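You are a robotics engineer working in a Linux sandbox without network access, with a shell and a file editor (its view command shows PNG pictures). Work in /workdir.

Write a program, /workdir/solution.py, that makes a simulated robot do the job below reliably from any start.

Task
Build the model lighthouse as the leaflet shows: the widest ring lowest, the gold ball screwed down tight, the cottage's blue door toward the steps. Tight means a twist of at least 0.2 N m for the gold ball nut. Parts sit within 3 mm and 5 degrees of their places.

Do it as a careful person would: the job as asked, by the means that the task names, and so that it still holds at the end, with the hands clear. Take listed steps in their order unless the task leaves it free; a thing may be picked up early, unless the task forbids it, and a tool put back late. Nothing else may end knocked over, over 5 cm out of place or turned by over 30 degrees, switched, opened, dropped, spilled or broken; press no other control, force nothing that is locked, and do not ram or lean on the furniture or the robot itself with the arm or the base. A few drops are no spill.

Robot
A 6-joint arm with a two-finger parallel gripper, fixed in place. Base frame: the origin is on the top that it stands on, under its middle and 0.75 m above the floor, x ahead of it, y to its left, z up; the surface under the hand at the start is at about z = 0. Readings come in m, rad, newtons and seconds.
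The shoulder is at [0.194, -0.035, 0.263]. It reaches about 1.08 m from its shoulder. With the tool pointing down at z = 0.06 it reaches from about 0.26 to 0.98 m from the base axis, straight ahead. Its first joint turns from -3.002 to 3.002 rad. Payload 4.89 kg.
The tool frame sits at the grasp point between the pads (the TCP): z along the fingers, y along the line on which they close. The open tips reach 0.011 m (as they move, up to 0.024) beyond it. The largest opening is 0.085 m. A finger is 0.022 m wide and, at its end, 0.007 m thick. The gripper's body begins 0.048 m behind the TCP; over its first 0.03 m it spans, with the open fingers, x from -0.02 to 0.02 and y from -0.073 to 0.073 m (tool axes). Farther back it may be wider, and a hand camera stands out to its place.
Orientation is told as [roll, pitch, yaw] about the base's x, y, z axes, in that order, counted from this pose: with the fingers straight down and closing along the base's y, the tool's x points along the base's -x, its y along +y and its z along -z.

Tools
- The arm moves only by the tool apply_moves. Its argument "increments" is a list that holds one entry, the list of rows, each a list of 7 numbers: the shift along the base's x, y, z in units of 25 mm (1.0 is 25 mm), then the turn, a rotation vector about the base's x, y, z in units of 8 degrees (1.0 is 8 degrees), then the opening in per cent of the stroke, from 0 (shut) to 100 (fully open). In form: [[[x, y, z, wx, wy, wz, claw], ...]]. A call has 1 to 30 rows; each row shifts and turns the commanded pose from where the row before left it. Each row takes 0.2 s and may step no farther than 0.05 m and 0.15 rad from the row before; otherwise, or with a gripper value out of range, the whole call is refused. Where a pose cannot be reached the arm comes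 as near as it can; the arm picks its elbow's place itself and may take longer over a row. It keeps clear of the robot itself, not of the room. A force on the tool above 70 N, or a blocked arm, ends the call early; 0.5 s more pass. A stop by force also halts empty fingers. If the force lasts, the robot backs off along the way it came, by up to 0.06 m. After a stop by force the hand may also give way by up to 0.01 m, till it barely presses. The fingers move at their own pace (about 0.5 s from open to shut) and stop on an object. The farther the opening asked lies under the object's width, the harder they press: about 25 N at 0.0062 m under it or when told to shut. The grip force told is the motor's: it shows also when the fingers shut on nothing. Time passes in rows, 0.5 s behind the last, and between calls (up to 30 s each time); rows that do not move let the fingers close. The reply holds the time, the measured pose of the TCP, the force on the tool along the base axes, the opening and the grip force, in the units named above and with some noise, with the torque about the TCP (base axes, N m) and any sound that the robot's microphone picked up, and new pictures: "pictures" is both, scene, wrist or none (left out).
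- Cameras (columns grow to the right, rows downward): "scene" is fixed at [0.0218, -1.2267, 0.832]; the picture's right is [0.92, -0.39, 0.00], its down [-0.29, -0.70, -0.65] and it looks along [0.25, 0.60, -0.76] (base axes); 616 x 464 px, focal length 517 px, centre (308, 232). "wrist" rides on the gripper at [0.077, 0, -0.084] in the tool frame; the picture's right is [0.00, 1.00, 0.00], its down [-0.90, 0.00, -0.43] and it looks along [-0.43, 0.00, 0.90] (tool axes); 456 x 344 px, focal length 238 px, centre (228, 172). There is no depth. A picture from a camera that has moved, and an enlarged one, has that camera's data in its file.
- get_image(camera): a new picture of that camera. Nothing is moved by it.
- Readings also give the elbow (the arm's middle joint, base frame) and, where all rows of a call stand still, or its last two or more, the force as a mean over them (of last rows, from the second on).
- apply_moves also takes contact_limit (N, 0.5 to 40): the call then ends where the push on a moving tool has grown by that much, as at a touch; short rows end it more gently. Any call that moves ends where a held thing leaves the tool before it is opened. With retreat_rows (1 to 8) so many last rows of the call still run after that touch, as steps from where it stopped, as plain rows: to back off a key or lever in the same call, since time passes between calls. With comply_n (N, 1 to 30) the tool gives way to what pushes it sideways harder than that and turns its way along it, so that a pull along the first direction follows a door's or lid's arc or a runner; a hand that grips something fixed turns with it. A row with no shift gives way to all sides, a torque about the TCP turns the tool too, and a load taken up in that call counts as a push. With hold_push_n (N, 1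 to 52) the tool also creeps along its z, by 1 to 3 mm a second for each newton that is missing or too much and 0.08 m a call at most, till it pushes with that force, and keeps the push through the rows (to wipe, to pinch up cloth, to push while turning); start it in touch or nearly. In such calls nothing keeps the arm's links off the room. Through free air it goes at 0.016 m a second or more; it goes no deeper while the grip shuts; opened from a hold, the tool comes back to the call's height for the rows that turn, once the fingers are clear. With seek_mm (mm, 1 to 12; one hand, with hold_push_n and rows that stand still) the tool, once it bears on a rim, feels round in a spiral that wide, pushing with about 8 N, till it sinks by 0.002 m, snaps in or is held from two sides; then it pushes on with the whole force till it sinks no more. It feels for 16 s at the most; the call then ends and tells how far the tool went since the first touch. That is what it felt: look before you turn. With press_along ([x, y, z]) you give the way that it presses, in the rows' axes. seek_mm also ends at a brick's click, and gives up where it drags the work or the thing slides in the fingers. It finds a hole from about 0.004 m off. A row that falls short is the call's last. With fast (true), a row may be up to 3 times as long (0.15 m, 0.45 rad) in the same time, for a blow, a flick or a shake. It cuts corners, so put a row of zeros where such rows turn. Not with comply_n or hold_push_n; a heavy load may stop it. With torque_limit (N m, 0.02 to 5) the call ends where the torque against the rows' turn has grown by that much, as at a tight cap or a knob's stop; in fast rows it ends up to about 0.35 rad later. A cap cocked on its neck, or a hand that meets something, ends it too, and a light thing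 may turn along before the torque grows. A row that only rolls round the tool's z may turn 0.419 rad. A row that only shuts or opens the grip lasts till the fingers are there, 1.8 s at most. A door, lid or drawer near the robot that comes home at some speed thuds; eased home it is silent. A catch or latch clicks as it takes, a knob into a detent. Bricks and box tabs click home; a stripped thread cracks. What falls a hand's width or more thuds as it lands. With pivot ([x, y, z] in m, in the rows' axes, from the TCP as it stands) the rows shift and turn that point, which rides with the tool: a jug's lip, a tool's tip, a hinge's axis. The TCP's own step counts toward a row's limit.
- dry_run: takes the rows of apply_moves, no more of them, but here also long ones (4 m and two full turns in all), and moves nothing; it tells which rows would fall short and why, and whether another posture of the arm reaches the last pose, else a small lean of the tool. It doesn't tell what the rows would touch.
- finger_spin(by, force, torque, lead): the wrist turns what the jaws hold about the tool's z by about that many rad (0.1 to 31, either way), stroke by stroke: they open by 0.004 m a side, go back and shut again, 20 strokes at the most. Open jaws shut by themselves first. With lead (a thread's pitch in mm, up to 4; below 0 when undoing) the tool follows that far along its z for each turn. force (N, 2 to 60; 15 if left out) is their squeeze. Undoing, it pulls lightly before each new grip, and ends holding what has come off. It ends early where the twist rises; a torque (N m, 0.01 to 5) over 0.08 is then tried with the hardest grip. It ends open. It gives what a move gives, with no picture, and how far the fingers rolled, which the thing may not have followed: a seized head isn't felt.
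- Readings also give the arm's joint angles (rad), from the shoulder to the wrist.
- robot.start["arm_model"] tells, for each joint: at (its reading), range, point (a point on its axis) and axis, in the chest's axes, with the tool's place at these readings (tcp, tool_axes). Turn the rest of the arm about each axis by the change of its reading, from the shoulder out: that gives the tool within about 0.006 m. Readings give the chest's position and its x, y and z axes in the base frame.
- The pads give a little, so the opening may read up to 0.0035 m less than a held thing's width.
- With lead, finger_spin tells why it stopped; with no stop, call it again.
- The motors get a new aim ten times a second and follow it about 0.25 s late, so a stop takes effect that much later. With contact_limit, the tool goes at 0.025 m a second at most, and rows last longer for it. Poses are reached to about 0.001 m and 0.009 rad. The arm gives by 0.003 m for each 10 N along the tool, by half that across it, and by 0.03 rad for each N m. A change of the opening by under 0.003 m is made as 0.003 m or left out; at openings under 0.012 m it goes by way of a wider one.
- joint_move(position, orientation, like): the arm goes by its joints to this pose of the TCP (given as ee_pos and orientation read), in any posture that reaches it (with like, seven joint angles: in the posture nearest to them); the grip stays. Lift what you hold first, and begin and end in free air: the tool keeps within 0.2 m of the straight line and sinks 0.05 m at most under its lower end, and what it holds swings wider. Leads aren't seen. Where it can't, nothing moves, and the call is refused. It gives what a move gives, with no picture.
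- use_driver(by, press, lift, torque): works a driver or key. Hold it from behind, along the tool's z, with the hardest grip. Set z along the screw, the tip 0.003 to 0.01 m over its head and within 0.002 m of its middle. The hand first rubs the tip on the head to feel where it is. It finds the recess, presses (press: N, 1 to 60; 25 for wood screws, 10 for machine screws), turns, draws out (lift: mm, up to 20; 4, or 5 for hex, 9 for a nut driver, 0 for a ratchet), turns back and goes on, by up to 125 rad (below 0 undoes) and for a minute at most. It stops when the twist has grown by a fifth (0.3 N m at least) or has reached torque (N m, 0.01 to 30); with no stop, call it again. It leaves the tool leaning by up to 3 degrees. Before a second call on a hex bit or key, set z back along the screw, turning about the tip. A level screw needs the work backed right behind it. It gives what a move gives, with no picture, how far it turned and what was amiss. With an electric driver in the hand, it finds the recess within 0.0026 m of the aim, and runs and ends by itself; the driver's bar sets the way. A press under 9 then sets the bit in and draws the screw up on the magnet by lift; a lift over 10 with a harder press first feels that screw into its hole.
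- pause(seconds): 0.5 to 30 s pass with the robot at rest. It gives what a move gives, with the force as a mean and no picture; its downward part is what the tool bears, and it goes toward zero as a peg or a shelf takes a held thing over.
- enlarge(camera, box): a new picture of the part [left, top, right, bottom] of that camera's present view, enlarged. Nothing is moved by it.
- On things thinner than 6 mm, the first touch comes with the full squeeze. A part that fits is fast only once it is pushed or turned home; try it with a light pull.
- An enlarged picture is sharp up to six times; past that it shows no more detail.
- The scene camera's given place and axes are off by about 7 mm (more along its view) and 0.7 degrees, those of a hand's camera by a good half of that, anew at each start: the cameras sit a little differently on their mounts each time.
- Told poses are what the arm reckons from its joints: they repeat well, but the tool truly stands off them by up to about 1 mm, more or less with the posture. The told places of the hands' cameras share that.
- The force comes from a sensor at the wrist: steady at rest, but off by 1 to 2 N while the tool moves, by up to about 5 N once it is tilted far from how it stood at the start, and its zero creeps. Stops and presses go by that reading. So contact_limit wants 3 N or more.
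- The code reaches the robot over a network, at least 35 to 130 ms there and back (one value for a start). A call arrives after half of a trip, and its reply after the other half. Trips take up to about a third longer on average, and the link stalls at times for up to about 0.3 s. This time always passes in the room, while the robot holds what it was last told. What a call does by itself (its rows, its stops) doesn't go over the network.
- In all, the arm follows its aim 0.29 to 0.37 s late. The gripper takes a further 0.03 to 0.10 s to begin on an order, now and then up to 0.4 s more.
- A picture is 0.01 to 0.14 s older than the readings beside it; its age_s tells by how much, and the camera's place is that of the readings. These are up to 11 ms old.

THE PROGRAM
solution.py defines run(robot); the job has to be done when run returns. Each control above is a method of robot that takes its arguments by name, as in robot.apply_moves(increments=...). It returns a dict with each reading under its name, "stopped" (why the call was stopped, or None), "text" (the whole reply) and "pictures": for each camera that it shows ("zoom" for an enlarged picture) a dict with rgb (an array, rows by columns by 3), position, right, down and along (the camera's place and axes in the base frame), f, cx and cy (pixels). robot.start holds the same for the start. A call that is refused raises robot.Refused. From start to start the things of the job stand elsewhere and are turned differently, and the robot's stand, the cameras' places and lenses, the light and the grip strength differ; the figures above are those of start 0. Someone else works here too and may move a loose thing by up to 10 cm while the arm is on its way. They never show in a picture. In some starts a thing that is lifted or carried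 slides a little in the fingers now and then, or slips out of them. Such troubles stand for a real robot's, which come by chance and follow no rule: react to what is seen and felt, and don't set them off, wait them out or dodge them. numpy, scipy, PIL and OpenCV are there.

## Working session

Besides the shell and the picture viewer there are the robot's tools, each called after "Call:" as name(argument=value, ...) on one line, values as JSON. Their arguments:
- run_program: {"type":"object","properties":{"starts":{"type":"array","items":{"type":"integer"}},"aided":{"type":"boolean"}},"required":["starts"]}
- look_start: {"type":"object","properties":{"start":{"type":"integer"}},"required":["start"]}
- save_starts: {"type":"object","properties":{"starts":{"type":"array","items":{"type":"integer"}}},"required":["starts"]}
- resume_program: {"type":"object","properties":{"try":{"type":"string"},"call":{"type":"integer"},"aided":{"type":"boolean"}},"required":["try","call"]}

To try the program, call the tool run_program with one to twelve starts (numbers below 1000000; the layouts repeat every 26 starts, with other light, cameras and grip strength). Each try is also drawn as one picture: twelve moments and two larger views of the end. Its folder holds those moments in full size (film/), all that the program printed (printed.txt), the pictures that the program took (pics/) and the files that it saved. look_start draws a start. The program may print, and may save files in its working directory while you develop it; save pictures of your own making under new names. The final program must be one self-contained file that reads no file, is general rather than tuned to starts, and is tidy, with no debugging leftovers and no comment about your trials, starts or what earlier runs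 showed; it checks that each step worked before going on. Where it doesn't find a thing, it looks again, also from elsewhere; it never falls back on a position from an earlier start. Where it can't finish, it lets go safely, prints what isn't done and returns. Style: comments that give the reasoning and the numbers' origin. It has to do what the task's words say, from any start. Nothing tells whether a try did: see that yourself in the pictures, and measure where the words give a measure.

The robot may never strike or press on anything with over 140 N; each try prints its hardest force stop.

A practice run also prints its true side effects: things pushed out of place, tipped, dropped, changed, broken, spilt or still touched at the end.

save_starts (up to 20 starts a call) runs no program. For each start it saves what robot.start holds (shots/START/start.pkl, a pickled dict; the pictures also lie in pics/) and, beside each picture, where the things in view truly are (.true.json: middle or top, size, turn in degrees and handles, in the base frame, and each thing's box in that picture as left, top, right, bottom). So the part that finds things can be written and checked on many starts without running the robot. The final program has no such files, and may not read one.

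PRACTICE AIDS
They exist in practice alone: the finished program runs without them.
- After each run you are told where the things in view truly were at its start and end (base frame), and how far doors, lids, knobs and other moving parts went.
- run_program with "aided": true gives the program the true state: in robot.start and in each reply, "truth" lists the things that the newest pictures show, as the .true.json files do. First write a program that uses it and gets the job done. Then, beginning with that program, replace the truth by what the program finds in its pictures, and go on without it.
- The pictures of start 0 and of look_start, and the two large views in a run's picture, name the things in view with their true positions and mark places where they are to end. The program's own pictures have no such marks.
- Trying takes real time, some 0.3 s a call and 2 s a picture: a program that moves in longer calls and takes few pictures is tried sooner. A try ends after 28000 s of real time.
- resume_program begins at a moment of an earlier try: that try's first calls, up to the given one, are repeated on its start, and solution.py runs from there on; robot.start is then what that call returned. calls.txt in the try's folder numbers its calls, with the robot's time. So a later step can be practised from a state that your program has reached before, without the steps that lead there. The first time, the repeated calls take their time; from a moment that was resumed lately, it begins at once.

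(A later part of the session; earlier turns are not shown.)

```bash
cd /workdir && ls && wc -l src/*.py && cat mk.sh && cat src/k_job.py
```

```text
ba.py
ba2.py
ba3.py
ba4.py
ba5.py
ba6.py
ba7.py
ba8.py
ba9.py
bench1.py
bench2.py
bl.py
bs.py
bs2.py
e1.py
e2.py
e3.py
e4.py
load.py
lv.py
m1.py
m2.py
m3.py
m4.py
m5.py
m6.py
m7.py
m8.py
meas.py
mk.sh
mkbench.py
mont.py
old
p1.py
p2.py
pics
runs
shots
slim.py
solution.py
src
src_bak1
src_bak2
src_bak3
src_bak4
src_bak5
start0
sub.py
t1.py
t10.py
t2.py
t3.py
t4.py
t5.py
t6.py
t7.py
t8.py
t9.py
tab.py
u1.py
u10.py
u11.py
u12.py
u13.py
u14.py
u15.py
u16.py
u2.py
u3.py
u4.py
u5.py
u6.py
u7.py
u8.py
u9.py
ut.py
v
w1.py
w2.py
w3.py
w4.py
w5.py
w6.py
w7.py
w8.py
w9.py
w9b.py
x1.py
x10.py
x11.py
x2.py
x3.py
x4.py
x5.py
x6.py
x7.py
x8.py
x9.py
   104 src/a_geom.py
   211 src/b_shape.py
   252 src/c_models.py
   210 src/d_view.py
   188 src/e_arm.py
   158 src/f_world.py
   147 src/g_plan.py
   165 src/h_search.py
   101 src/h_sweep.py
   107 src/h_tell.py
   104 src/i_eyes.py
   261 src/j_scout.py
   348 src/k_job.py
    14 src/x_note.py
    50 src/y_dev.py
    11 src/y_hook.py
    36 src/z_aid.py
    25 src/z_exp.py
    41 src/z_t.py
  2533 total
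#!/bin/bash
cd /workdir; cat src/[a-w]_*.py $(for f in "$@"; do echo src/$f.py; done) > solution.py; python3 -c "import solution" && wc -l solution.py


# ----------------------------------------------------------------------------
# The job
# ----------------------------------------------------------------------------

class Hold:
    """Follows a gripped part by the hand's camera, as it may slide in the fingers.

    One picture tells depth only to a millimetre or two. So the first one is tied to the pose
    at which the part lay, and from then on only the change counts."""

    def __init__(self, eyes, kind, inside):
        self.eyes, self.world, self.kind = eyes, eyes.world, kind
        self.world.held, self.width = (kind, inside), eyes.arm.opening
        self.seen = inside      # its pose as the camera makes it out
        # How far it is expected to turn. From the hand the ball looks much the same however it is turned.
        self.turning = (0.01 if kind is NUT else 3) * DEG
        self.seen, self.score, _ = self.see([shifted(inside, far * EX) for far in (-2.5 * MM, 2.5 * MM)])
        change = middle_of(kind, self.seen) - middle_of(kind, inside)
        note("  first", self.score, mm(change), np.round(step_between(inside, self.seen)[3:] / DEG, 1))
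        if self.score > kind.sure:
            turned = self.seen if gap(self.seen, inside)[1] > 3 * DEG else inside
            middle = middle_of(kind, inside) + square_to(change, middle_of(kind, inside) - CAMERA_AT)
            self.world.held = (kind, shifted(turned, middle - middle_of(kind, turned)))

    @property
    def inside(self):
        """The part's pose in the tool's frame."""
        return self.world.held[1]

    def see(self, others, enough=1.0):
        """The pose (tool's frame) that best explains a new picture, its score, and that of no change.

        The `others` are poses to start from as well, unless no change scores `enough`."""
        kind, tool = self.kind, self.eyes.arm.tool
        view = self.eyes.zoom(middle_of(kind, tool @ self.seen), 2 * kind.shape.radius + 0.025, [kind])
        spread = np.array([3 * MM] * 3 + [self.turning] * 3)
        found = unchanged = fit(kind.shape, tool @ self.seen, [view], 0.4 * MM, spread / 100)
        for start in [self.seen] + others if unchanged.score < enough else []:
            other = fit(kind.shape, tool @ start, [view], 2 * MM, spread)
            if other.score > found.score + 0.02:
                found = other
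        return inverse(tool) @ found.pose, found.score, unchanged.score

    def slid(self):
        """Whether the part has slid since the last look. If so, its new pose goes on record."""
        # A slide goes down or out along the fingers, and may turn the part about the grip.
        down = -self.eyes.arm.tool[2, :3]
        starts = [shifted(self.seen, far * MM * way) for far in (3, 6, 10) for way in (down, UP)]
        starts += [turned_about(start, middle_of(self.kind, self.seen), times * self.turning * EY)
                   for times in (-3.3, 3.3) for start in (self.seen, starts[0])]
        seen, score, unchanged = self.see(starts, 0.85 * self.score)
        now = seen @ inverse(self.seen) @ self.inside
        change = middle_of(self.kind, now) - middle_of(self.kind, self.inside)
        moved = np.linalg.norm(square_to(change, middle_of(self.kind, self.inside) - CAMERA_AT))
        turned = angle(now[:3, 2], self.inside[:3, 2])
        note("  hold", unchanged, score, mm(change), "across", mm(moved), "turned", turned / DEG, "opening", mm(self.eyes.arm.opening))
        # As the background changes a fit wanders a little, but only a true slide makes it far better.
        if score < unchanged + 0.15 or (moved < 0.7 * MM and turned < 2 * DEG):
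            return False
        self.seen, self.world.held = seen, (self.kind, now)
        return True


class Job:
    THREAD = 8.7 * MM   # the nut's thread takes this far above its seat
    PITCH = 1.25        # mm, that of M8
    TIGHT = 0.35        # N m: the 0.2 asked for, and room for the wrist's reading

    def __init__(self, robot):
        self.robot = robot
        self.arm, self.world = Arm(robot), World()
        self.eyes = Eyes(self.arm, self.world)
        self.scout = Scout(self.eyes)
        self.hold = self.taken_at = None
        self.tight = False

    def unwind(self):
        """The arm may begin close to the post on its stand; turn it away from that, and rise."""
        joints = joints_for(self.arm.tool)
        joints[0] = max(joints[0], JOINT_LOW[0] + 0.02)
        self.arm.follow(joint_path(self.arm.aim, skeleton(joints)[0]))
        self.eyes.travel(self.world.raised(self.arm.aim, 0.42))

    def take(self, kind, grip, stance, skew, inspected, views):
        arm, world = self.arm, self.world
        planned = world.loose[kind]
        spot = middle_of(kind, planned)
        rise = LIFT + entry_of(kind) * world.over_seat(kind, spot)
        arm.open_to(stance.opening)
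        self.eyes.travel(shifted(stance.tool, rise * UP))
        # A last look: it may have been moved meanwhile, and the arm errs a little differently here.
        view = self.eyes.zoom(spot, 2 * kind.shape.radius + 0.03, [kind])
        alone = best_fit(fit(kind.shape, planned, [view], reach, np.array([MM] * 3 + [0.5 * DEG] * 3))
                         for reach in (1.5 * MM, 4 * MM))
        where = fit(kind.shape, planned, views + [view], MM, np.array([MM] * 3 + [0.1 * DEG] * 3)).latest
        note("  before", alone.score, alone.seen, mm(middle_of(kind, where) - spot), gap(where, planned)[1] / DEG)
        if alone.score < 0.45 * inspected.score and alone.seen > 0.3:
            del world.loose[kind]
            raise Mishap("it has been moved")
        change = square_to(middle_of(kind, where) - spot, direction_of(view, spot))
        where, tool = shifted(planned, change), shifted(stance.tool, change)
        arm.line(shifted(tool, LIFT * UP), rest=0)
        met = arm.touch_down(tool, 6) and arm.tool[2, 3] > tool[2, 3] + 1.5 * MM
        if met or not arm.grip(grip.width, 1.5 * MM + 0.04 * abs(skew)):
            note("  failed", met, mm(arm.tool[:3, 3] - tool[:3, 3]), arm.opening)
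            arm.open_to(stance.opening)
            arm.line(shifted(tool, rise * UP))
            world.failed.append(tool)
            raise Mishap("the fingers met something on their way down" if met else "the fingers missed it")
        note("  shut", mm(arm.opening), mm(grip.width), arm.reply["grip_force"], arm.reply["ft_force"], mm(arm.tool[:3, 3] - tool[:3, 3]))
        if arm.opening < grip.width + 1.5 * MM:         # flat between the pads
            where = turned_about(where, middle_of(kind, where), skew * UP)
        inside = inverse(arm.tool) @ where
        inside[1, 3] -= middle_of(kind, inside)[1]      # the fingers centre it
        del world.loose[kind]
        self.hold, self.taken_at = Hold(self.eyes, kind, inside), stance
        arm.line(shifted(arm.aim, rise * UP))
        self.hold.slid()

    def stance_for(self, goals, rise):
        """The best stance that brings the part, as it is held, to one of these poses."""
        tools = goals @ inverse(self.hold.inside)
        return best_stance(self.world, tools, self.hold.width, rise, self.world.hulls(), GRAZING, leaving=True)

    def let_go(self, opening):
        if self.world.held:
            kind, inside = self.world.held
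            self.scout.last_seen[kind], self.world.held = middle_of(kind, self.arm.tool @ inside), None
        self.arm.open_to(opening)
        self.arm.line(shifted(self.arm.aim, -BACK_OFF * self.arm.aim[:3, 2]))

    def lower(self, goal):
        """Lower the held part until it rests at that pose, and tell whether it got there."""
        arm, hold, kind = self.arm, self.hold, self.hold.kind

        def left():
            return (arm.tool @ hold.inside)[2, 3] - goal[2, 3]

        def down_to(height, force, speed):
            return left() > height and arm.touch_down(shifted(arm.aim, (height - left()) * UP), force, speed)

        way = heading(arm.tool[:3, 0])      # the camera judges worst along its view
        for _ in range(4):
            # It creeps where it may catch, and onto its seat. In between only friction can hold it up.
            touched = (down_to(sliding_from(kind), 6, CREEP) or down_to(8 * MM, 12, WALK) or down_to(-6 * MM, 6, CREEP))
            note("  down", touched, "left", mm(left()), mm(arm.tool[:2, 3] - self.where_to[:2, 3]), arm.reply["ft_force"], mm(arm.opening))
            if left() < leeway_of(kind) or (hold.slid() and left() < leeway_of(kind)):
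                return touched
            # A bore takes the rod's end from 1.5 mm off, and the shoulder below it from half as far.
            way = arm.probe_round(way, (1.35 if left() > entry_of(kind) - 9 * MM else 0.7) * MM)
            if way is None:
                break
        return False

    def fit_on(self, kind):
        """Put the held part on its seat, and let go."""
        arm, world, hold = self.arm, self.world, self.hold
        entry = entry_of(kind)
        by_its_ends = kind is NUT and hold.width < NUT.height + 0.7 * MM
        if hold.score < 0.8 * kind.sure or by_its_ends:
            raise Mishap("it does not lie in the fingers as expected")
        stance = self.stance_for(world.seat(kind) @ kind.alike, entry + OVERHEAD)
        if stance.tool is None:
            raise Mishap("it cannot be fitted as it is held")
        spin = inverse(world.seat(kind)) @ stance.tool @ hold.inside
        if not self.scout.sight(kind, stance.tool[:3, :3]):
            self.scout.find_rock_again()
            raise Mishap("the rock was not where it had been")
        seat = world.seat(kind) @ spin
        self.eyes.travel(shifted(seat @ inverse(hold.inside), (entry + OVERHEAD) * UP))
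        hold.slid()
        for _ in range(3):
            self.where_to = seat @ inverse(hold.inside)
            arm.touch_down(shifted(seat @ inverse(hold.inside), (entry + 7 * MM) * UP), 5)
            if not hold.slid():
                break
        if not self.lower(shifted(seat, self.THREAD * (kind is NUT) * UP)):
            arm.line(shifted(arm.aim, (seat[2, 3] + entry + OVERHEAD - (arm.tool @ hold.inside)[2, 3]) * UP), 0.04)
            raise Mishap("it did not go down onto its seat")
        drawn = middle_of(kind, arm.tool @ hold.inside) - middle_of(kind, seat)
        world.rock = shifted(world.rock, drawn * [1, 1, 0])
        if kind is NUT:
            self.screw_down()
        self.let_go(stance.opening)

    def screw_down(self):
        """Turn the nut until it is tight. That takes seven turns, and a call gives about two and a half."""
        for _ in range(4):
            stopped = self.arm.spin(by=31, force=20, torque=self.TIGHT, lead=self.PITCH)
            note("  spin", mm(self.arm.tool[:3, 3] - self.where_to[:3, 3]), self.arm.reply["text"].split("\n")[-2:], self.arm.reply["time"])
            if stopped:
                break
        self.tight = "torque asked" in str(stopped)

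    def screw_on(self):
        """Go back to the nut that stands on the rod. It may be on its thread, so it must not be lifted."""
        world, grip = self.world, NUT.fitting_grips[0]
        height = middle_of(NUT, world.loose[NUT])[2] - middle_of(NUT, world.seat(NUT))[2]
        tools = shifted(world.seat(NUT), height * UP) @ NUT.alike @ grip.tool
        stance = best_stance(world, tools, grip.width, LIFT, world.hulls(without=[NUT]), GRAZING, leaving=True)
        if stance.tool is None:
            raise Mishap("the hand cannot get over the rod")
        self.arm.open_to(stance.opening)
        self.eyes.travel(shifted(stance.tool, LIFT * UP))
        del world.loose[NUT]
        self.where_to = stance.tool
        if not self.arm.touch_down(stance.tool, 5):
            self.screw_down()
        self.let_go(stance.opening)

    def ways_to_lie(self, kind, where):
        """Yields sets of poses on bare spots, upright ones first.

        The table leaves the hand too little room to right some fallen parts. These are set on the edge of
        their foot, from where they sink upright, or else on a side."""
        tilt, ways = tilt_of(kind, where), [[-UP]]
        if tilt > 40 * DEG:
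            rests = sorted(kind.rests[1:], key=lambda rest: abs(angle(rest, -UP) - min(tilt, 90 * DEG)))
            ways += [self_righting(kind, tip * DEG) for tip in (22, 40, 53)] + [[rest] for rest in rests[:2]]
        spots = free_spots(self.world, kind, where[:3, 3])
        for downs, spot in itertools.product(filter(None, ways), spots):
            yield np.concatenate([resting_poses(kind, down, spot) for down in downs])

    def set_down(self, choices):
        """Put the held part down in the first of these ways that the grip allows, or else where it was."""
        stances = (self.stance_for(goals, LIFT) for goals in choices)
        stance = next((stance for stance in stances if stance.tool is not None), self.taken_at)
        goal = stance.tool @ self.hold.inside
        self.eyes.travel(shifted(stance.tool, LIFT * UP))
        self.hold.slid()
        tool = goal @ inverse(self.hold.inside)
        self.arm.touch_down(shifted(tool, -5 * MM * UP), 4)
        note("  set down", mm(self.arm.tool[:3, 3] - tool[:3, 3]), self.arm.reply["ft_force"])
        # A part that has rolled in the fingers unseen may reach lower than it seems to, by 0.6 of its radius.
        if self.arm.tool[2, 3] > tool[2, 3] + 0.6 * self.hold.kind.shape.radius and stance is not self.taken_at:
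            self.arm.line(shifted(tool, LIFT * UP))
            self.world.failed.append(tool)
            raise Mishap("something is in the way of setting it down")
        self.world.loose[self.hold.kind] = settled(self.hold.kind, goal)
        self.let_go(stance.opening)

    def choose_move(self, kind):
        """Returns (grip, stance, skew, poses to set it down in). The last is None if it can go straight to its seat."""
        world, where = self.world, self.world.loose[kind]
        staged = list(self.ways_to_lie(kind, where))
        # Taken as it lies on its side, a part would face the camera with its flank, which tells its place poorly.
        upright = tilt_of(kind, where) < (20 if kind is NUT else 40) * DEG
        for skew, needed in itertools.product(np.array([0, 12, -12, 24, -24]) * DEG, (ROOMY, GRAZING)):
            for goals in [None] * (upright and not skew) + staged:
                if goals is None:
                    plan = plan_move(world, kind, world.seat(kind) @ kind.alike, entry_of(kind) + OVERHEAD,
                                     kind.fitting_grips, needed, skew)
                else:
                    plan = plan_move(world, kind, goals, LIFT, kind.grips, needed, skew)
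                if plan:
                    note("plan" if goals is None else "restage %s" % mm(goals[0][:3, 3]), kind, mm(needed), skew / DEG, describe(plan))
                    return *plan, skew, goals
        world.failed.clear()
        raise Mishap("no grip can reach it")

    def fetch(self, kind):
        """Pick the part up. If no grip suits both ends of its way, it is first set down more handily."""
        for _ in range(4):
            inspected, views = self.scout.inspect(kind)
            grip, stance, skew, goals = self.choose_move(kind)
            self.take(kind, grip, stance, skew, inspected, views)
            if goals is None:
                return
            self.set_down([goals])
        raise Mishap("it could not be set down handily")

    def empty_hand(self):
        if self.arm.holding:
            self.set_down(self.ways_to_lie(self.hold.kind, self.arm.tool @ self.hold.inside))
        elif self.world.held:       # it has slipped out
            self.let_go(self.hold.width + 5 * MM)

    def is_home(self, kind):
        """Looks at its seat, if the part has left the fingers there: one that slips may well fall into place."""
        world, spot = self.world, self.scout.last_seen.get(kind)
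        if kind in world.loose or spot is None or not world.over_seat(kind, spot) or not self.scout.sits(kind):
            return False
        if kind is NUT and not self.tight:
            world.loose[NUT] = world.seat(NUT)
        return kind not in world.loose

    def add(self, kind):
        """Bring one part to its seat, beginning anew after each mishap."""
        world, searches = self.world, 0
        for _ in range(9):
            try:
                self.empty_hand()
                if self.is_home(kind):
                    return
                if kind is NUT and kind in world.loose and world.over_seat(kind, middle_of(kind, world.loose[kind])):
                    self.screw_on()
                else:
                    self.fetch(kind)
                    self.fit_on(kind)
            except (Mishap, self.robot.Refused) as mishap:
                note("MISHAP call", self.robot.n, mishap)
                print(f"Trouble with the {kind}: {mishap}.")
                searches += isinstance(mishap, Lost)
                if searches == 2:
                    break
        raise Mishap(f"the {kind} could not be fitted")

    def check_cottage(self):
        """The rod keeps the tower's parts, but a jolt can throw the cottage or its roof off the rock."""
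        world, self.arm.heard_thud = self.world, False
        for kind in (COTTAGE_ROOF, COTTAGE):        # if the roof sits, so does the cottage under it
            if kind in world.built:
                world.built.remove(kind)
                if self.scout.sits(kind):
                    world.built.append(kind)
                    return
                print(f"The {kind} has left its place.")

    def build(self):
        arm, world = self.arm, self.world
        self.unwind()
        self.scout.survey()
        self.scout.search(PARTS)
        for _ in range(len(PARTS) + 4):     # enough to put the cottage and its roof back twice
            kind = world.missing[0]
            self.add(kind)
            world.built.append(kind)
            world.failed.clear()
            if arm.heard_thud or not world.missing:
                self.check_cottage()
            if not world.missing:
                return
        raise Mishap("the cottage does not stay on its plinth")


def run(robot):
    job = Job(robot)
    try:
        job.build()
        print("The lighthouse is built.")
    except (Mishap, robot.Refused) as mishap:
        print(f"Stopped: {mishap}. Not fitted:", ", ".join(map(str, job.world.missing)) or "none")
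        with contextlib.suppress(Mishap, robot.Refused):
            job.empty_hand()
    with contextlib.suppress(Mishap, robot.Refused):
        job.eyes.travel(job.world.raised(job.arm.aim, 0.33))
```

```bash
cd /workdir && cat src/a_geom.py src/e_arm.py src/f_world.py
```

```text
import contextlib
import functools
import itertools

import cv2
import numpy as np
from scipy.spatial import ConvexHull
from scipy.spatial.transform import Rotation

MM = 1e-3
DEG = np.pi / 180
EX, EY, UP = np.eye(3)


# ----------------------------------------------------------------------------
# Poses (4 x 4 matrices)
# ----------------------------------------------------------------------------

def unit(v):
    v = np.asarray(v, float)
    return v / np.maximum(np.linalg.norm(v, axis=-1, keepdims=True), 1e-12)


def square_to(v, direction):
    """What is left of a vector without its part along that direction."""
    return v - (v @ unit(direction)) * unit(direction)


def turn(rotvec):
    return Rotation.from_rotvec(rotvec).as_matrix()


def rotvec_of(rot):
    return Rotation.from_matrix(rot).as_rotvec()


def pose(rot=None, at=(0, 0, 0)):
    out = np.eye(4)
    if rot is not None:
        out[:3, :3] = rot
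    out[:3, 3] = at
    return out


def inverse(p):
    return pose(p[:3, :3].T, -p[:3, :3].T @ p[:3, 3])


def apply(p, points):
    return np.asarray(points, float) @ p[:3, :3].T + p[:3, 3]


def shifted(p, by):
    return pose(p[:3, :3], p[:3, 3] + by)


def nudged(p, step):
    """The pose shifted by step[:3] and turned by step[3:] about its own origin."""
    return pose(turn(step[3:]) @ p[:3, :3], p[:3, 3] + step[:3])


def turned_about(p, pivot, rotvec):
    rot = turn(rotvec)
    return pose(rot, pivot - rot @ pivot) @ p


def step_between(a, b):
    return np.r_[b[:3, 3] - a[:3, 3], rotvec_of(b[:3, :3] @ a[:3, :3].T)]


def swing(a, b):
    """The smallest rotation that takes direction a to direction b."""
    axis = np.cross(a, b)
    if np.linalg.norm(axis) < 1e-9:
        axis = np.cross(a, EX if abs(a[0]) < 0.9 else EY)
    return turn(unit(axis) * angle(a, b))


def angle(a, b):
    return float(np.arccos(np.clip(unit(a) @ unit(b), -1, 1)))


def heading(v):
    return float(np.arctan2(v[1], v[0]))


def level(azimuth):
    return np.array([np.cos(azimuth), np.sin(azimuth), 0.0])


def wrap(a):
    return (a + np.pi) % (2 * np.pi) - np.pi


def gap(a, b):
    """Distance and angle between two poses."""
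    return np.linalg.norm(step_between(a, b).reshape(2, 3), axis=1)


def line_points(a, b, step):
    """Points along a line, evenly spread, none at its ends."""
    a, b = np.asarray(a, float), np.asarray(b, float)
    n = max(1, int(round(np.linalg.norm(b - a) / step)))
    return a + (np.arange(n)[:, None] + 0.5) / n * (b - a)


# ----------------------------------------------------------------------------
# The arm. Link lengths and ranges are those of robot.start["arm_model"].
# ----------------------------------------------------------------------------

SHOULDER = np.array([0.06, 0.0, 0.2628])    # on the first joint's axis
UPPER_ARM, FOREARM, SIDEWAYS, WRIST, TOOL = 0.425, 0.392, 0.134, 0.1, 0.242
WRIST_GIRTH = 0.07                          # round the wrist's middle, its housings included
# A little inside the joints' ranges, and clear of the stretched elbow and the folded wrist.
# Below -1.9 rad of the first joint the elbow meets the post on the robot's stand.
JOINT_LOW = np.array([-1.85, -1.6, 0.25, -1.1, 0.45, -2.97])
JOINT_HIGH = np.array([2.9, 1.9, 2.7, 4.7, 2.7, 2.97])
STAND = Block(box((-160, 160), (-150, 150), (0, 60))).hull()
# Speeds toward a touch (m/s). The arm stops 0.3 s late, which adds 25 N at the first and 7 N at the second.
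WALK, CREEP = 0.025, 0.007


def joints_for(tools):
    """The six joint angles, elbow up, for one pose or many.

    Too far out they give the stretched arm, and too near the base's axis they are NaN."""
    x, z = tools[..., :3, 0], tools[..., :3, 2]
    centre = tools[..., :3, 3] - TOOL * z - SHOULDER
    with np.errstate(invalid="ignore"):
        pan = (np.arctan2(centre[..., 1], centre[..., 0])
               - np.arcsin(SIDEWAYS / np.hypot(centre[..., 0], centre[..., 1])))
    out = np.stack([np.cos(pan), np.sin(pan), 0 * pan], -1)
    side = np.cross(UP, out)
    link = unit(np.cross(z, side))
    reach, rise = ((centre - WRIST * link) * out).sum(-1), (centre - WRIST * link)[..., 2]
    stretch = (reach ** 2 + rise ** 2 - UPPER_ARM ** 2 - FOREARM ** 2) / (2 * UPPER_ARM * FOREARM)
    elbow = np.arccos(np.clip(stretch, -1, 1))
    lift = np.arctan2(reach, rise) - np.arctan2(FOREARM * np.sin(elbow), UPPER_ARM + FOREARM * np.cos(elbow))
    bend = lift + elbow + wrap(np.pi / 2 - np.arctan2((link * out).sum(-1), link[..., 2]))
    twist = np.arccos(np.clip((z * side).sum(-1), -1, 1))
    roll = np.arctan2((np.cross(-link, x) * z).sum(-1), -(link * x).sum(-1))
    return np.stack([pan, lift, elbow, bend, twist, roll], -1)


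def within_range(joints):
    """Also heeds the room that the robot keeps over its stand: 0.174 m for the forearm's end, out to 0.3 m."""
    upper, fore = joints[..., 1], joints[..., 1] + joints[..., 2]
    reach, rise = (UPPER_ARM * part(upper) + FOREARM * part(fore) for part in (np.sin, np.cos))
    return ((joints >= JOINT_LOW) & (joints <= JOINT_HIGH)).all(-1) & ((reach > 0.3) | (SHOULDER[2] + rise > 0.174))


def skeleton(joints):
    """The tool's pose, and balls (x, y, z, radius) that fill the arm's links."""
    pan, lift, elbow, bend, twist, roll = joints
    out, side = level(pan), level(pan + np.pi / 2)
    upper, fore, link = (np.sin(a) * out + np.cos(a) * UP
                         for a in (lift, lift + elbow, lift + elbow - bend + np.pi / 2))
    z = np.cos(twist) * side + np.sin(twist) * np.cross(side, link)
    x = -np.cos(roll) * link - np.sin(roll) * np.cross(z, link)
    knee = SHOULDER + UPPER_ARM * upper
    end = knee + FOREARM * fore
    centre = end + SIDEWAYS * side + WRIST * link
    links = [(SHOULDER + 0.5 * UPPER_ARM * upper + 0.138 * side, knee + 0.138 * side, 0.065),
             (knee + 0.007 * side, knee + 0.1 * fore, 0.06), (knee + 0.007 * side, end + 0.007 * side, 0.04),
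             (end - 0.02 * side, end + SIDEWAYS * side, 0.048),
             (centre - (WRIST + 0.025) * link, centre, 0.048), (centre - 0.025 * z, centre + 0.05 * z, 0.048)]
    balls = [np.c_[np.linspace(a, b, n), np.full(n, radius)] for a, b, radius in links
             for n in [int(np.linalg.norm(b - a) / 0.03) + 2]]
    return pose(np.c_[x, np.cross(z, x), z], centre + TOOL * z), np.vstack(balls)


def effort(a, b):
    """How many rows the step between two poses needs: a row may go 0.05 m and 0.15 rad."""
    far, turned = gap(a, b)
    return max(far / 0.045, turned / 0.135)


def joint_path(start, goal):
    """Poses a row apart along which the joints turn evenly, with a gentle start and end."""
    first, last = joints_for(start), joints_for(goal)
    shares = np.linspace(0, 1, 21)
    poses = [skeleton(first + s * (last - first))[0] for s in shares]
    done = np.r_[0, np.cumsum([effort(a, b) for a, b in zip(poses, poses[1:])])] + 1e-9 * shares
    speeds = np.r_[0.5, np.ones(max(int(np.ceil(done[-1])) - 1, 0)), 0.5]
    marks = np.interp(np.cumsum(speeds) / speeds.sum() * done[-1], done, shares)
    return [skeleton(first + s * (last - first))[0] for s in marks]


class Mishap(Exception):
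    """A step went wrong; it may be tried again after a new look."""


class Blocked(Mishap):
    """The arm could not get to a pose."""


class Lost(Mishap):
    """The whole table has been looked over in vain."""


class Arm:
    """The robot's controls, in terms of tool poses.

    `tool` is the measured pose and `aim` the commanded one, from which rows are counted."""

    def __init__(self, robot):
        self.robot = robot
        self.asked_opening, self.holding = robot.start["opening"], False
        self.heard_thud = False
        self.read(robot.start)

    def read(self, reply, aim=None):
        rot = Rotation.from_euler("xyz", reply["orientation"]).as_matrix() @ DOWNWARD
        self.tool, self.opening, self.reply = pose(rot, reply["ee_pos"]), reply["opening"], reply
        self.heard_thud |= "thud" in reply["text"]
        # The arm halts up to 1 mm from its aim, anew each time, and ignores smaller corrections. So the
        # aim is only drawn toward the reading by a part, which takes out what a stop has left of an offset.
        if aim is None or reply["stopped"] or effort(aim, self.tool) > 0.15:
            self.aim = self.tool
        else:
            self.aim = nudged(aim, 0.2 * step_between(aim, self.tool))
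        # The fingers stop on what they hold, short of the opening asked.
        if self.holding and (self.opening < self.asked_opening + 1.5 * MM or "left the tool" in str(reply["stopped"])):
            self.holding = False
            raise Mishap("it slipped out of the fingers")
        return reply["stopped"]

    def follow(self, poses, rest=1, **options):
        """Go through these poses and stand still for `rest` rows. Returns why it stopped, if it did."""
        poses = poses + poses[-1:] * rest
        claw = min(100 * self.asked_opening / STROKE, 100)
        for first in range(0, len(poses), 30):
            some = poses[first:first + 30]
            rows = [(step_between(a, b) / np.repeat([0.025, 8 * DEG], 3)).tolist() + [claw]
                    for a, b in zip([self.aim] + some, some)]
            stopped = self.read(self.robot.apply_moves(increments=[rows], **options), some[-1])
            if stopped or effort(self.tool, some[-1]) > 0.5:
                return stopped or "the pose is out of reach"
        return None

    def line(self, goal, speed=0.1, **options):
        """A straight move at that speed (m/s); a row lasts 0.2 s."""
        step = step_between(self.aim, goal)
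        count = int(max(np.linalg.norm(step[:3]) / (0.2 * speed), effort(self.aim, goal))) + 1
        return self.follow([nudged(self.aim, step * k / count) for k in range(1, count + 1)], **options)

    def open_to(self, opening):
        self.asked_opening, self.holding = float(np.clip(opening, 0, STROKE)), False
        self.follow([self.aim], rest=0)

    def grip(self, width, excess):
        """Shut with the full force, and tell whether something of that width, or up to `excess` more, is held.

        The pads give by up to 3.5 mm, so a right grip reads a little under the width."""
        self.open_to(width - 10 * MM)
        self.holding = width - 4.5 * MM < self.opening < width + excess
        return self.holding

    def touch_down(self, goal, force, speed=WALK):
        """Go toward the goal until the tool touches something. Tells whether it did.

        The force reading jumps by 2 N as the arm moves, so a touch counts when a second try gets no farther."""
        for _ in range(3):
            before = self.tool
            if not self.line(goal, speed, contact_limit=force):
                return False
            if gap(before, self.tool)[0] < 1.5 * MM:
                break
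        return True

    def spin(self, **options):
        """Screw with the wrist, stroke by stroke; it ends with the fingers open. Returns why it stopped."""
        self.holding = False
        stopped = self.read(self.robot.finger_spin(**options))
        self.asked_opening = self.opening
        return stopped

    def probe_round(self, first, step):
        """Lift the held part, which has caught, and try it a little aside, in widening rings from that azimuth on.

        Returns the azimuth at which it sank. Sliding it about under pressure would tip the light rock by its rod."""
        caught = self.aim
        for radius, count in ((step, 6), (2 * step, 8), (3 * step, 12)):
            for k in range(count):
                azimuth = first + np.pi * (k % 2 + 2 * (k // 2) / count)    # opposite sides by turns
                over = shifted(caught, radius * level(azimuth) + 2 * MM * UP)
                self.follow([shifted(self.aim, (over[2, 3] - self.aim[2, 3]) * UP), over], rest=0)
                self.line(shifted(over, -7 * MM * UP), CREEP, contact_limit=6)
                note("   probe", mm(radius), k, mm(self.tool[:3, 3] - caught[:3, 3]), self.reply["ft_force"], bool(self.reply["stopped"]))
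                if self.tool[2, 3] < caught[2, 3] - 2.5 * MM:
                    return azimuth
        return None


# ----------------------------------------------------------------------------
# What stands where, and which poses and ways are clear
# ----------------------------------------------------------------------------

# Between its stops the hand keeps above any part that may lie somewhere unseen: 33 mm and a board.
STRAYS = Hull(UP[None], np.array([0.041]), 0 * UP, np.inf)


class World:
    AMPLE = 0.03        # clearances are only told up to this
    OVERHANG = 0.095    # how far the hand may stand out over the border: its half width and 2 cm

    def __init__(self):
        self.rock = None
        self.loose = {}             # kind -> pose on the table
        self.built = []             # kinds that sit on the rock
        self.boards = []
        self.leaflet = None
        self.border = None          # the sides of the area that the kit takes up
        self.failed = []            # tool poses that the arm could not get to
        self.held = None            # (kind, its pose in the tool's frame)

    @property
    def missing(self):
        """The parts that are still to be fitted, in the leaflet's order."""
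        return [kind for kind in PARTS if kind not in self.built]

    def seat(self, kind):
        return self.rock @ kind.seat

    def over_seat(self, kind, spot):
        return np.linalg.norm((spot - self.seat(kind)[:3, 3])[:2]) < 0.02 and spot[2] > kind.seat[2, 3]

    def floors(self, spot):
        """The heights at which a thing can lie near the spot."""
        due = self.missing[0]
        if self.over_seat(due, spot):
            return (due.seat[2, 3], due.seat[2, 3] + 5 * MM)
        on_rock = ROCK_HULLS[0].at(self.rock).distance(np.r_[spot[:2], 0.02]) < 0.01
        return (0.0, BOARD_TOP, ROCK_TOP * MM)[:2 + bool(on_rock)]

    def draw_border(self):
        """The convex area round the kit and the robot. What stands outside it is not known."""
        points = [SHOULDER] + [apply(self.rock, ROCK.shape.middle) + 0.13 * level(a) for a in np.arange(12) * 30 * DEG]
        points += [corner for where in self.boards for corner in apply(where, BOARD.shape.outer)]
        points += list(apply(self.leaflet, [-0.21 * EY, 0.21 * EY]))
        self.border = ConvexHull(np.array(points)[:, :2]).equations

    def beyond_border(self, points):
        if self.border is None:
            return np.zeros(points.shape[:-1])
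        return (points[..., :2] @ self.border[:, :2].T + self.border[:, 2]).max(-1)

    def overhang(self, tools):
        """How far hand or wrist stand out over the border, at one pose or many."""
        corners = self.beyond_border(HAND_CORNERS @ np.swapaxes(tools[..., :3, :], -1, -2)).max(-1)
        return np.maximum(corners, self.beyond_border(tools[..., :3, 3] - TOOL * tools[..., :3, 2]) + WRIST_GIRTH)

    def allows(self, tools):
        """Which of the poses are in reach, over the known area, and unlike those that have failed."""
        joints = joints_for(tools)
        out = within_range(joints) & (self.overhang(tools) < self.OVERHANG)
        for failed in self.failed:
            out &= np.abs(joints - joints_for(failed)).max(-1) > 0.2
        return out

    def hulls(self, without=()):
        out = [STAND] + [BOARD.shape.hull.at(where) for where in self.boards if BOARD not in without]
        out += [kind.shape.hull.at(where) for kind, where in self.loose.items() if kind not in without]
        out += [kind.shape.hull.at(self.seat(kind)) for kind in self.built if kind not in without]
        if self.rock is not None and ROCK not in without:
            out += [hull.at(self.rock) for hull in ROCK_HULLS]
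        if self.leaflet is not None and LEAFLET not in without:
            out.append(LEAFLET_BODY.hull().at(self.leaflet))
        return out

    def room_at(self, balls, hulls):
        """The free room round each ball (x, y, z, radius)."""
        points, radius = balls[:, :3], balls[:, 3]
        room = np.minimum(points[:, 2], self.AMPLE + radius)
        for hull in hulls:
            near = ((points - hull.middle) ** 2).sum(1) < (hull.radius + self.AMPLE + radius) ** 2
            if near.any():
                room[near] = np.minimum(room[near], hull.distance(points[near]))
        return room - radius

    def rough_room(self, tools, opening, hulls):
        """An upper bound of the hand's clearance at many poses at once."""
        rough = hand(opening).rough
        points = rough[:, :3] @ tools[:, :3, :3].transpose(0, 2, 1) + tools[:, None, :3, 3]
        balls = np.c_[points.reshape(-1, 3), np.tile(rough[:, 3], len(tools))]
        return self.room_at(balls, hulls).reshape(len(tools), -1).min(1)

    def room(self, tool, opening, hulls, laden=False):
        """The clearance of hand and arm (the arm with 10 mm to spare), and of the load if asked."""
        joints = joints_for(tool)
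        if np.isnan(joints).any():
            return -1.0
        fine = hand(opening).fine
        balls = [np.c_[apply(tool, fine[:, :3]), fine[:, 3]], skeleton(joints)[1] + [0, 0, 0, 10 * MM]]
        if laden and self.held:
            kind, inside = self.held
            balls.append(np.c_[apply(tool @ inside, kind.shape.skin), np.zeros(len(kind.shape.skin))])
        return float(self.room_at(np.vstack(balls), hulls).min())

    @staticmethod
    def raised(tool, height):
        """The pose lifted to that height, and drawn in toward the base if the arm needs it."""
        inward = unit((SHOULDER - tool[:3, 3]) * [1, 1, 0])
        for pull in np.arange(0, 0.3, 0.03):
            out = shifted(tool, max(height - tool[2, 3], 0) * UP + pull * inward)
            if within_range(joints_for(out)):
                return out
        return tool

    def route(self, start, goal, opening):
        """Poses from start to goal that keep 15 mm clear, or less where the two ends do."""
        hulls = self.hulls() + [STRAYS]
        ends = [(end[:3, 3], self.room(end, opening, hulls, True) - 1.5 * MM) for end in (start, goal)]
        overhang = max(self.OVERHANG, self.overhang(start)) + 0.05      # the way bulges beyond its ends

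        def clear(tool):
            needed = min(15 * MM, *(room + 0.1 * np.linalg.norm(tool[:3, 3] - at) for at, room in ends))
            return self.overhang(tool) < overhang and self.room(tool, opening, hulls, True) >= needed

        legs = {}

        def leg(a, b):
            key = a.tobytes() + b.tobytes()
            if key not in legs:
                path = joint_path(a, b) if effort(a, b) > 1e-3 else []
                halves = [skeleton((joints_for(p) + joints_for(q)) / 2)[0] for p, q in zip([a] + path, path)]
                legs[key] = path if all(map(clear, path + halves)) else None
            return legs[key]

        def ways():
            yield []
            for height in (max(start[2, 3], goal[2, 3]), 0.16, 0.3, 0.38):
                up, over = self.raised(start, height), self.raised(goal, height)
                yield from ([up], [over], [up, over])
            # Failing these, by way of any poses near the two ends.
            scatter = np.random.default_rng(0).normal(size=(2, 60, 6)) * [0.2, 0.25, 0.35, 0.3, 0.3, 0.4]
            near = []
            for end, steps in zip((start, goal), scatter):
                tools = [skeleton(joints)[0] for joints in joints_for(end) + steps]
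                near.append([tool for tool in tools if tool[2, 3] > end[2, 3] and self.allows(tool)
                             and clear(tool) and leg(end, tool)][:8])
            yield from itertools.product(*near)

        for way in ways():
            stops = [start, *way, goal]
            if all(leg(a, b) is not None for a, b in zip(stops, stops[1:])):
                # A still row at each stop keeps the lagging arm from cutting the corner.
                paths = [leg(a, b) for a, b in zip(stops, stops[1:])]
                return [tool for path in paths for tool in path + path[-1:]]
        return None
```

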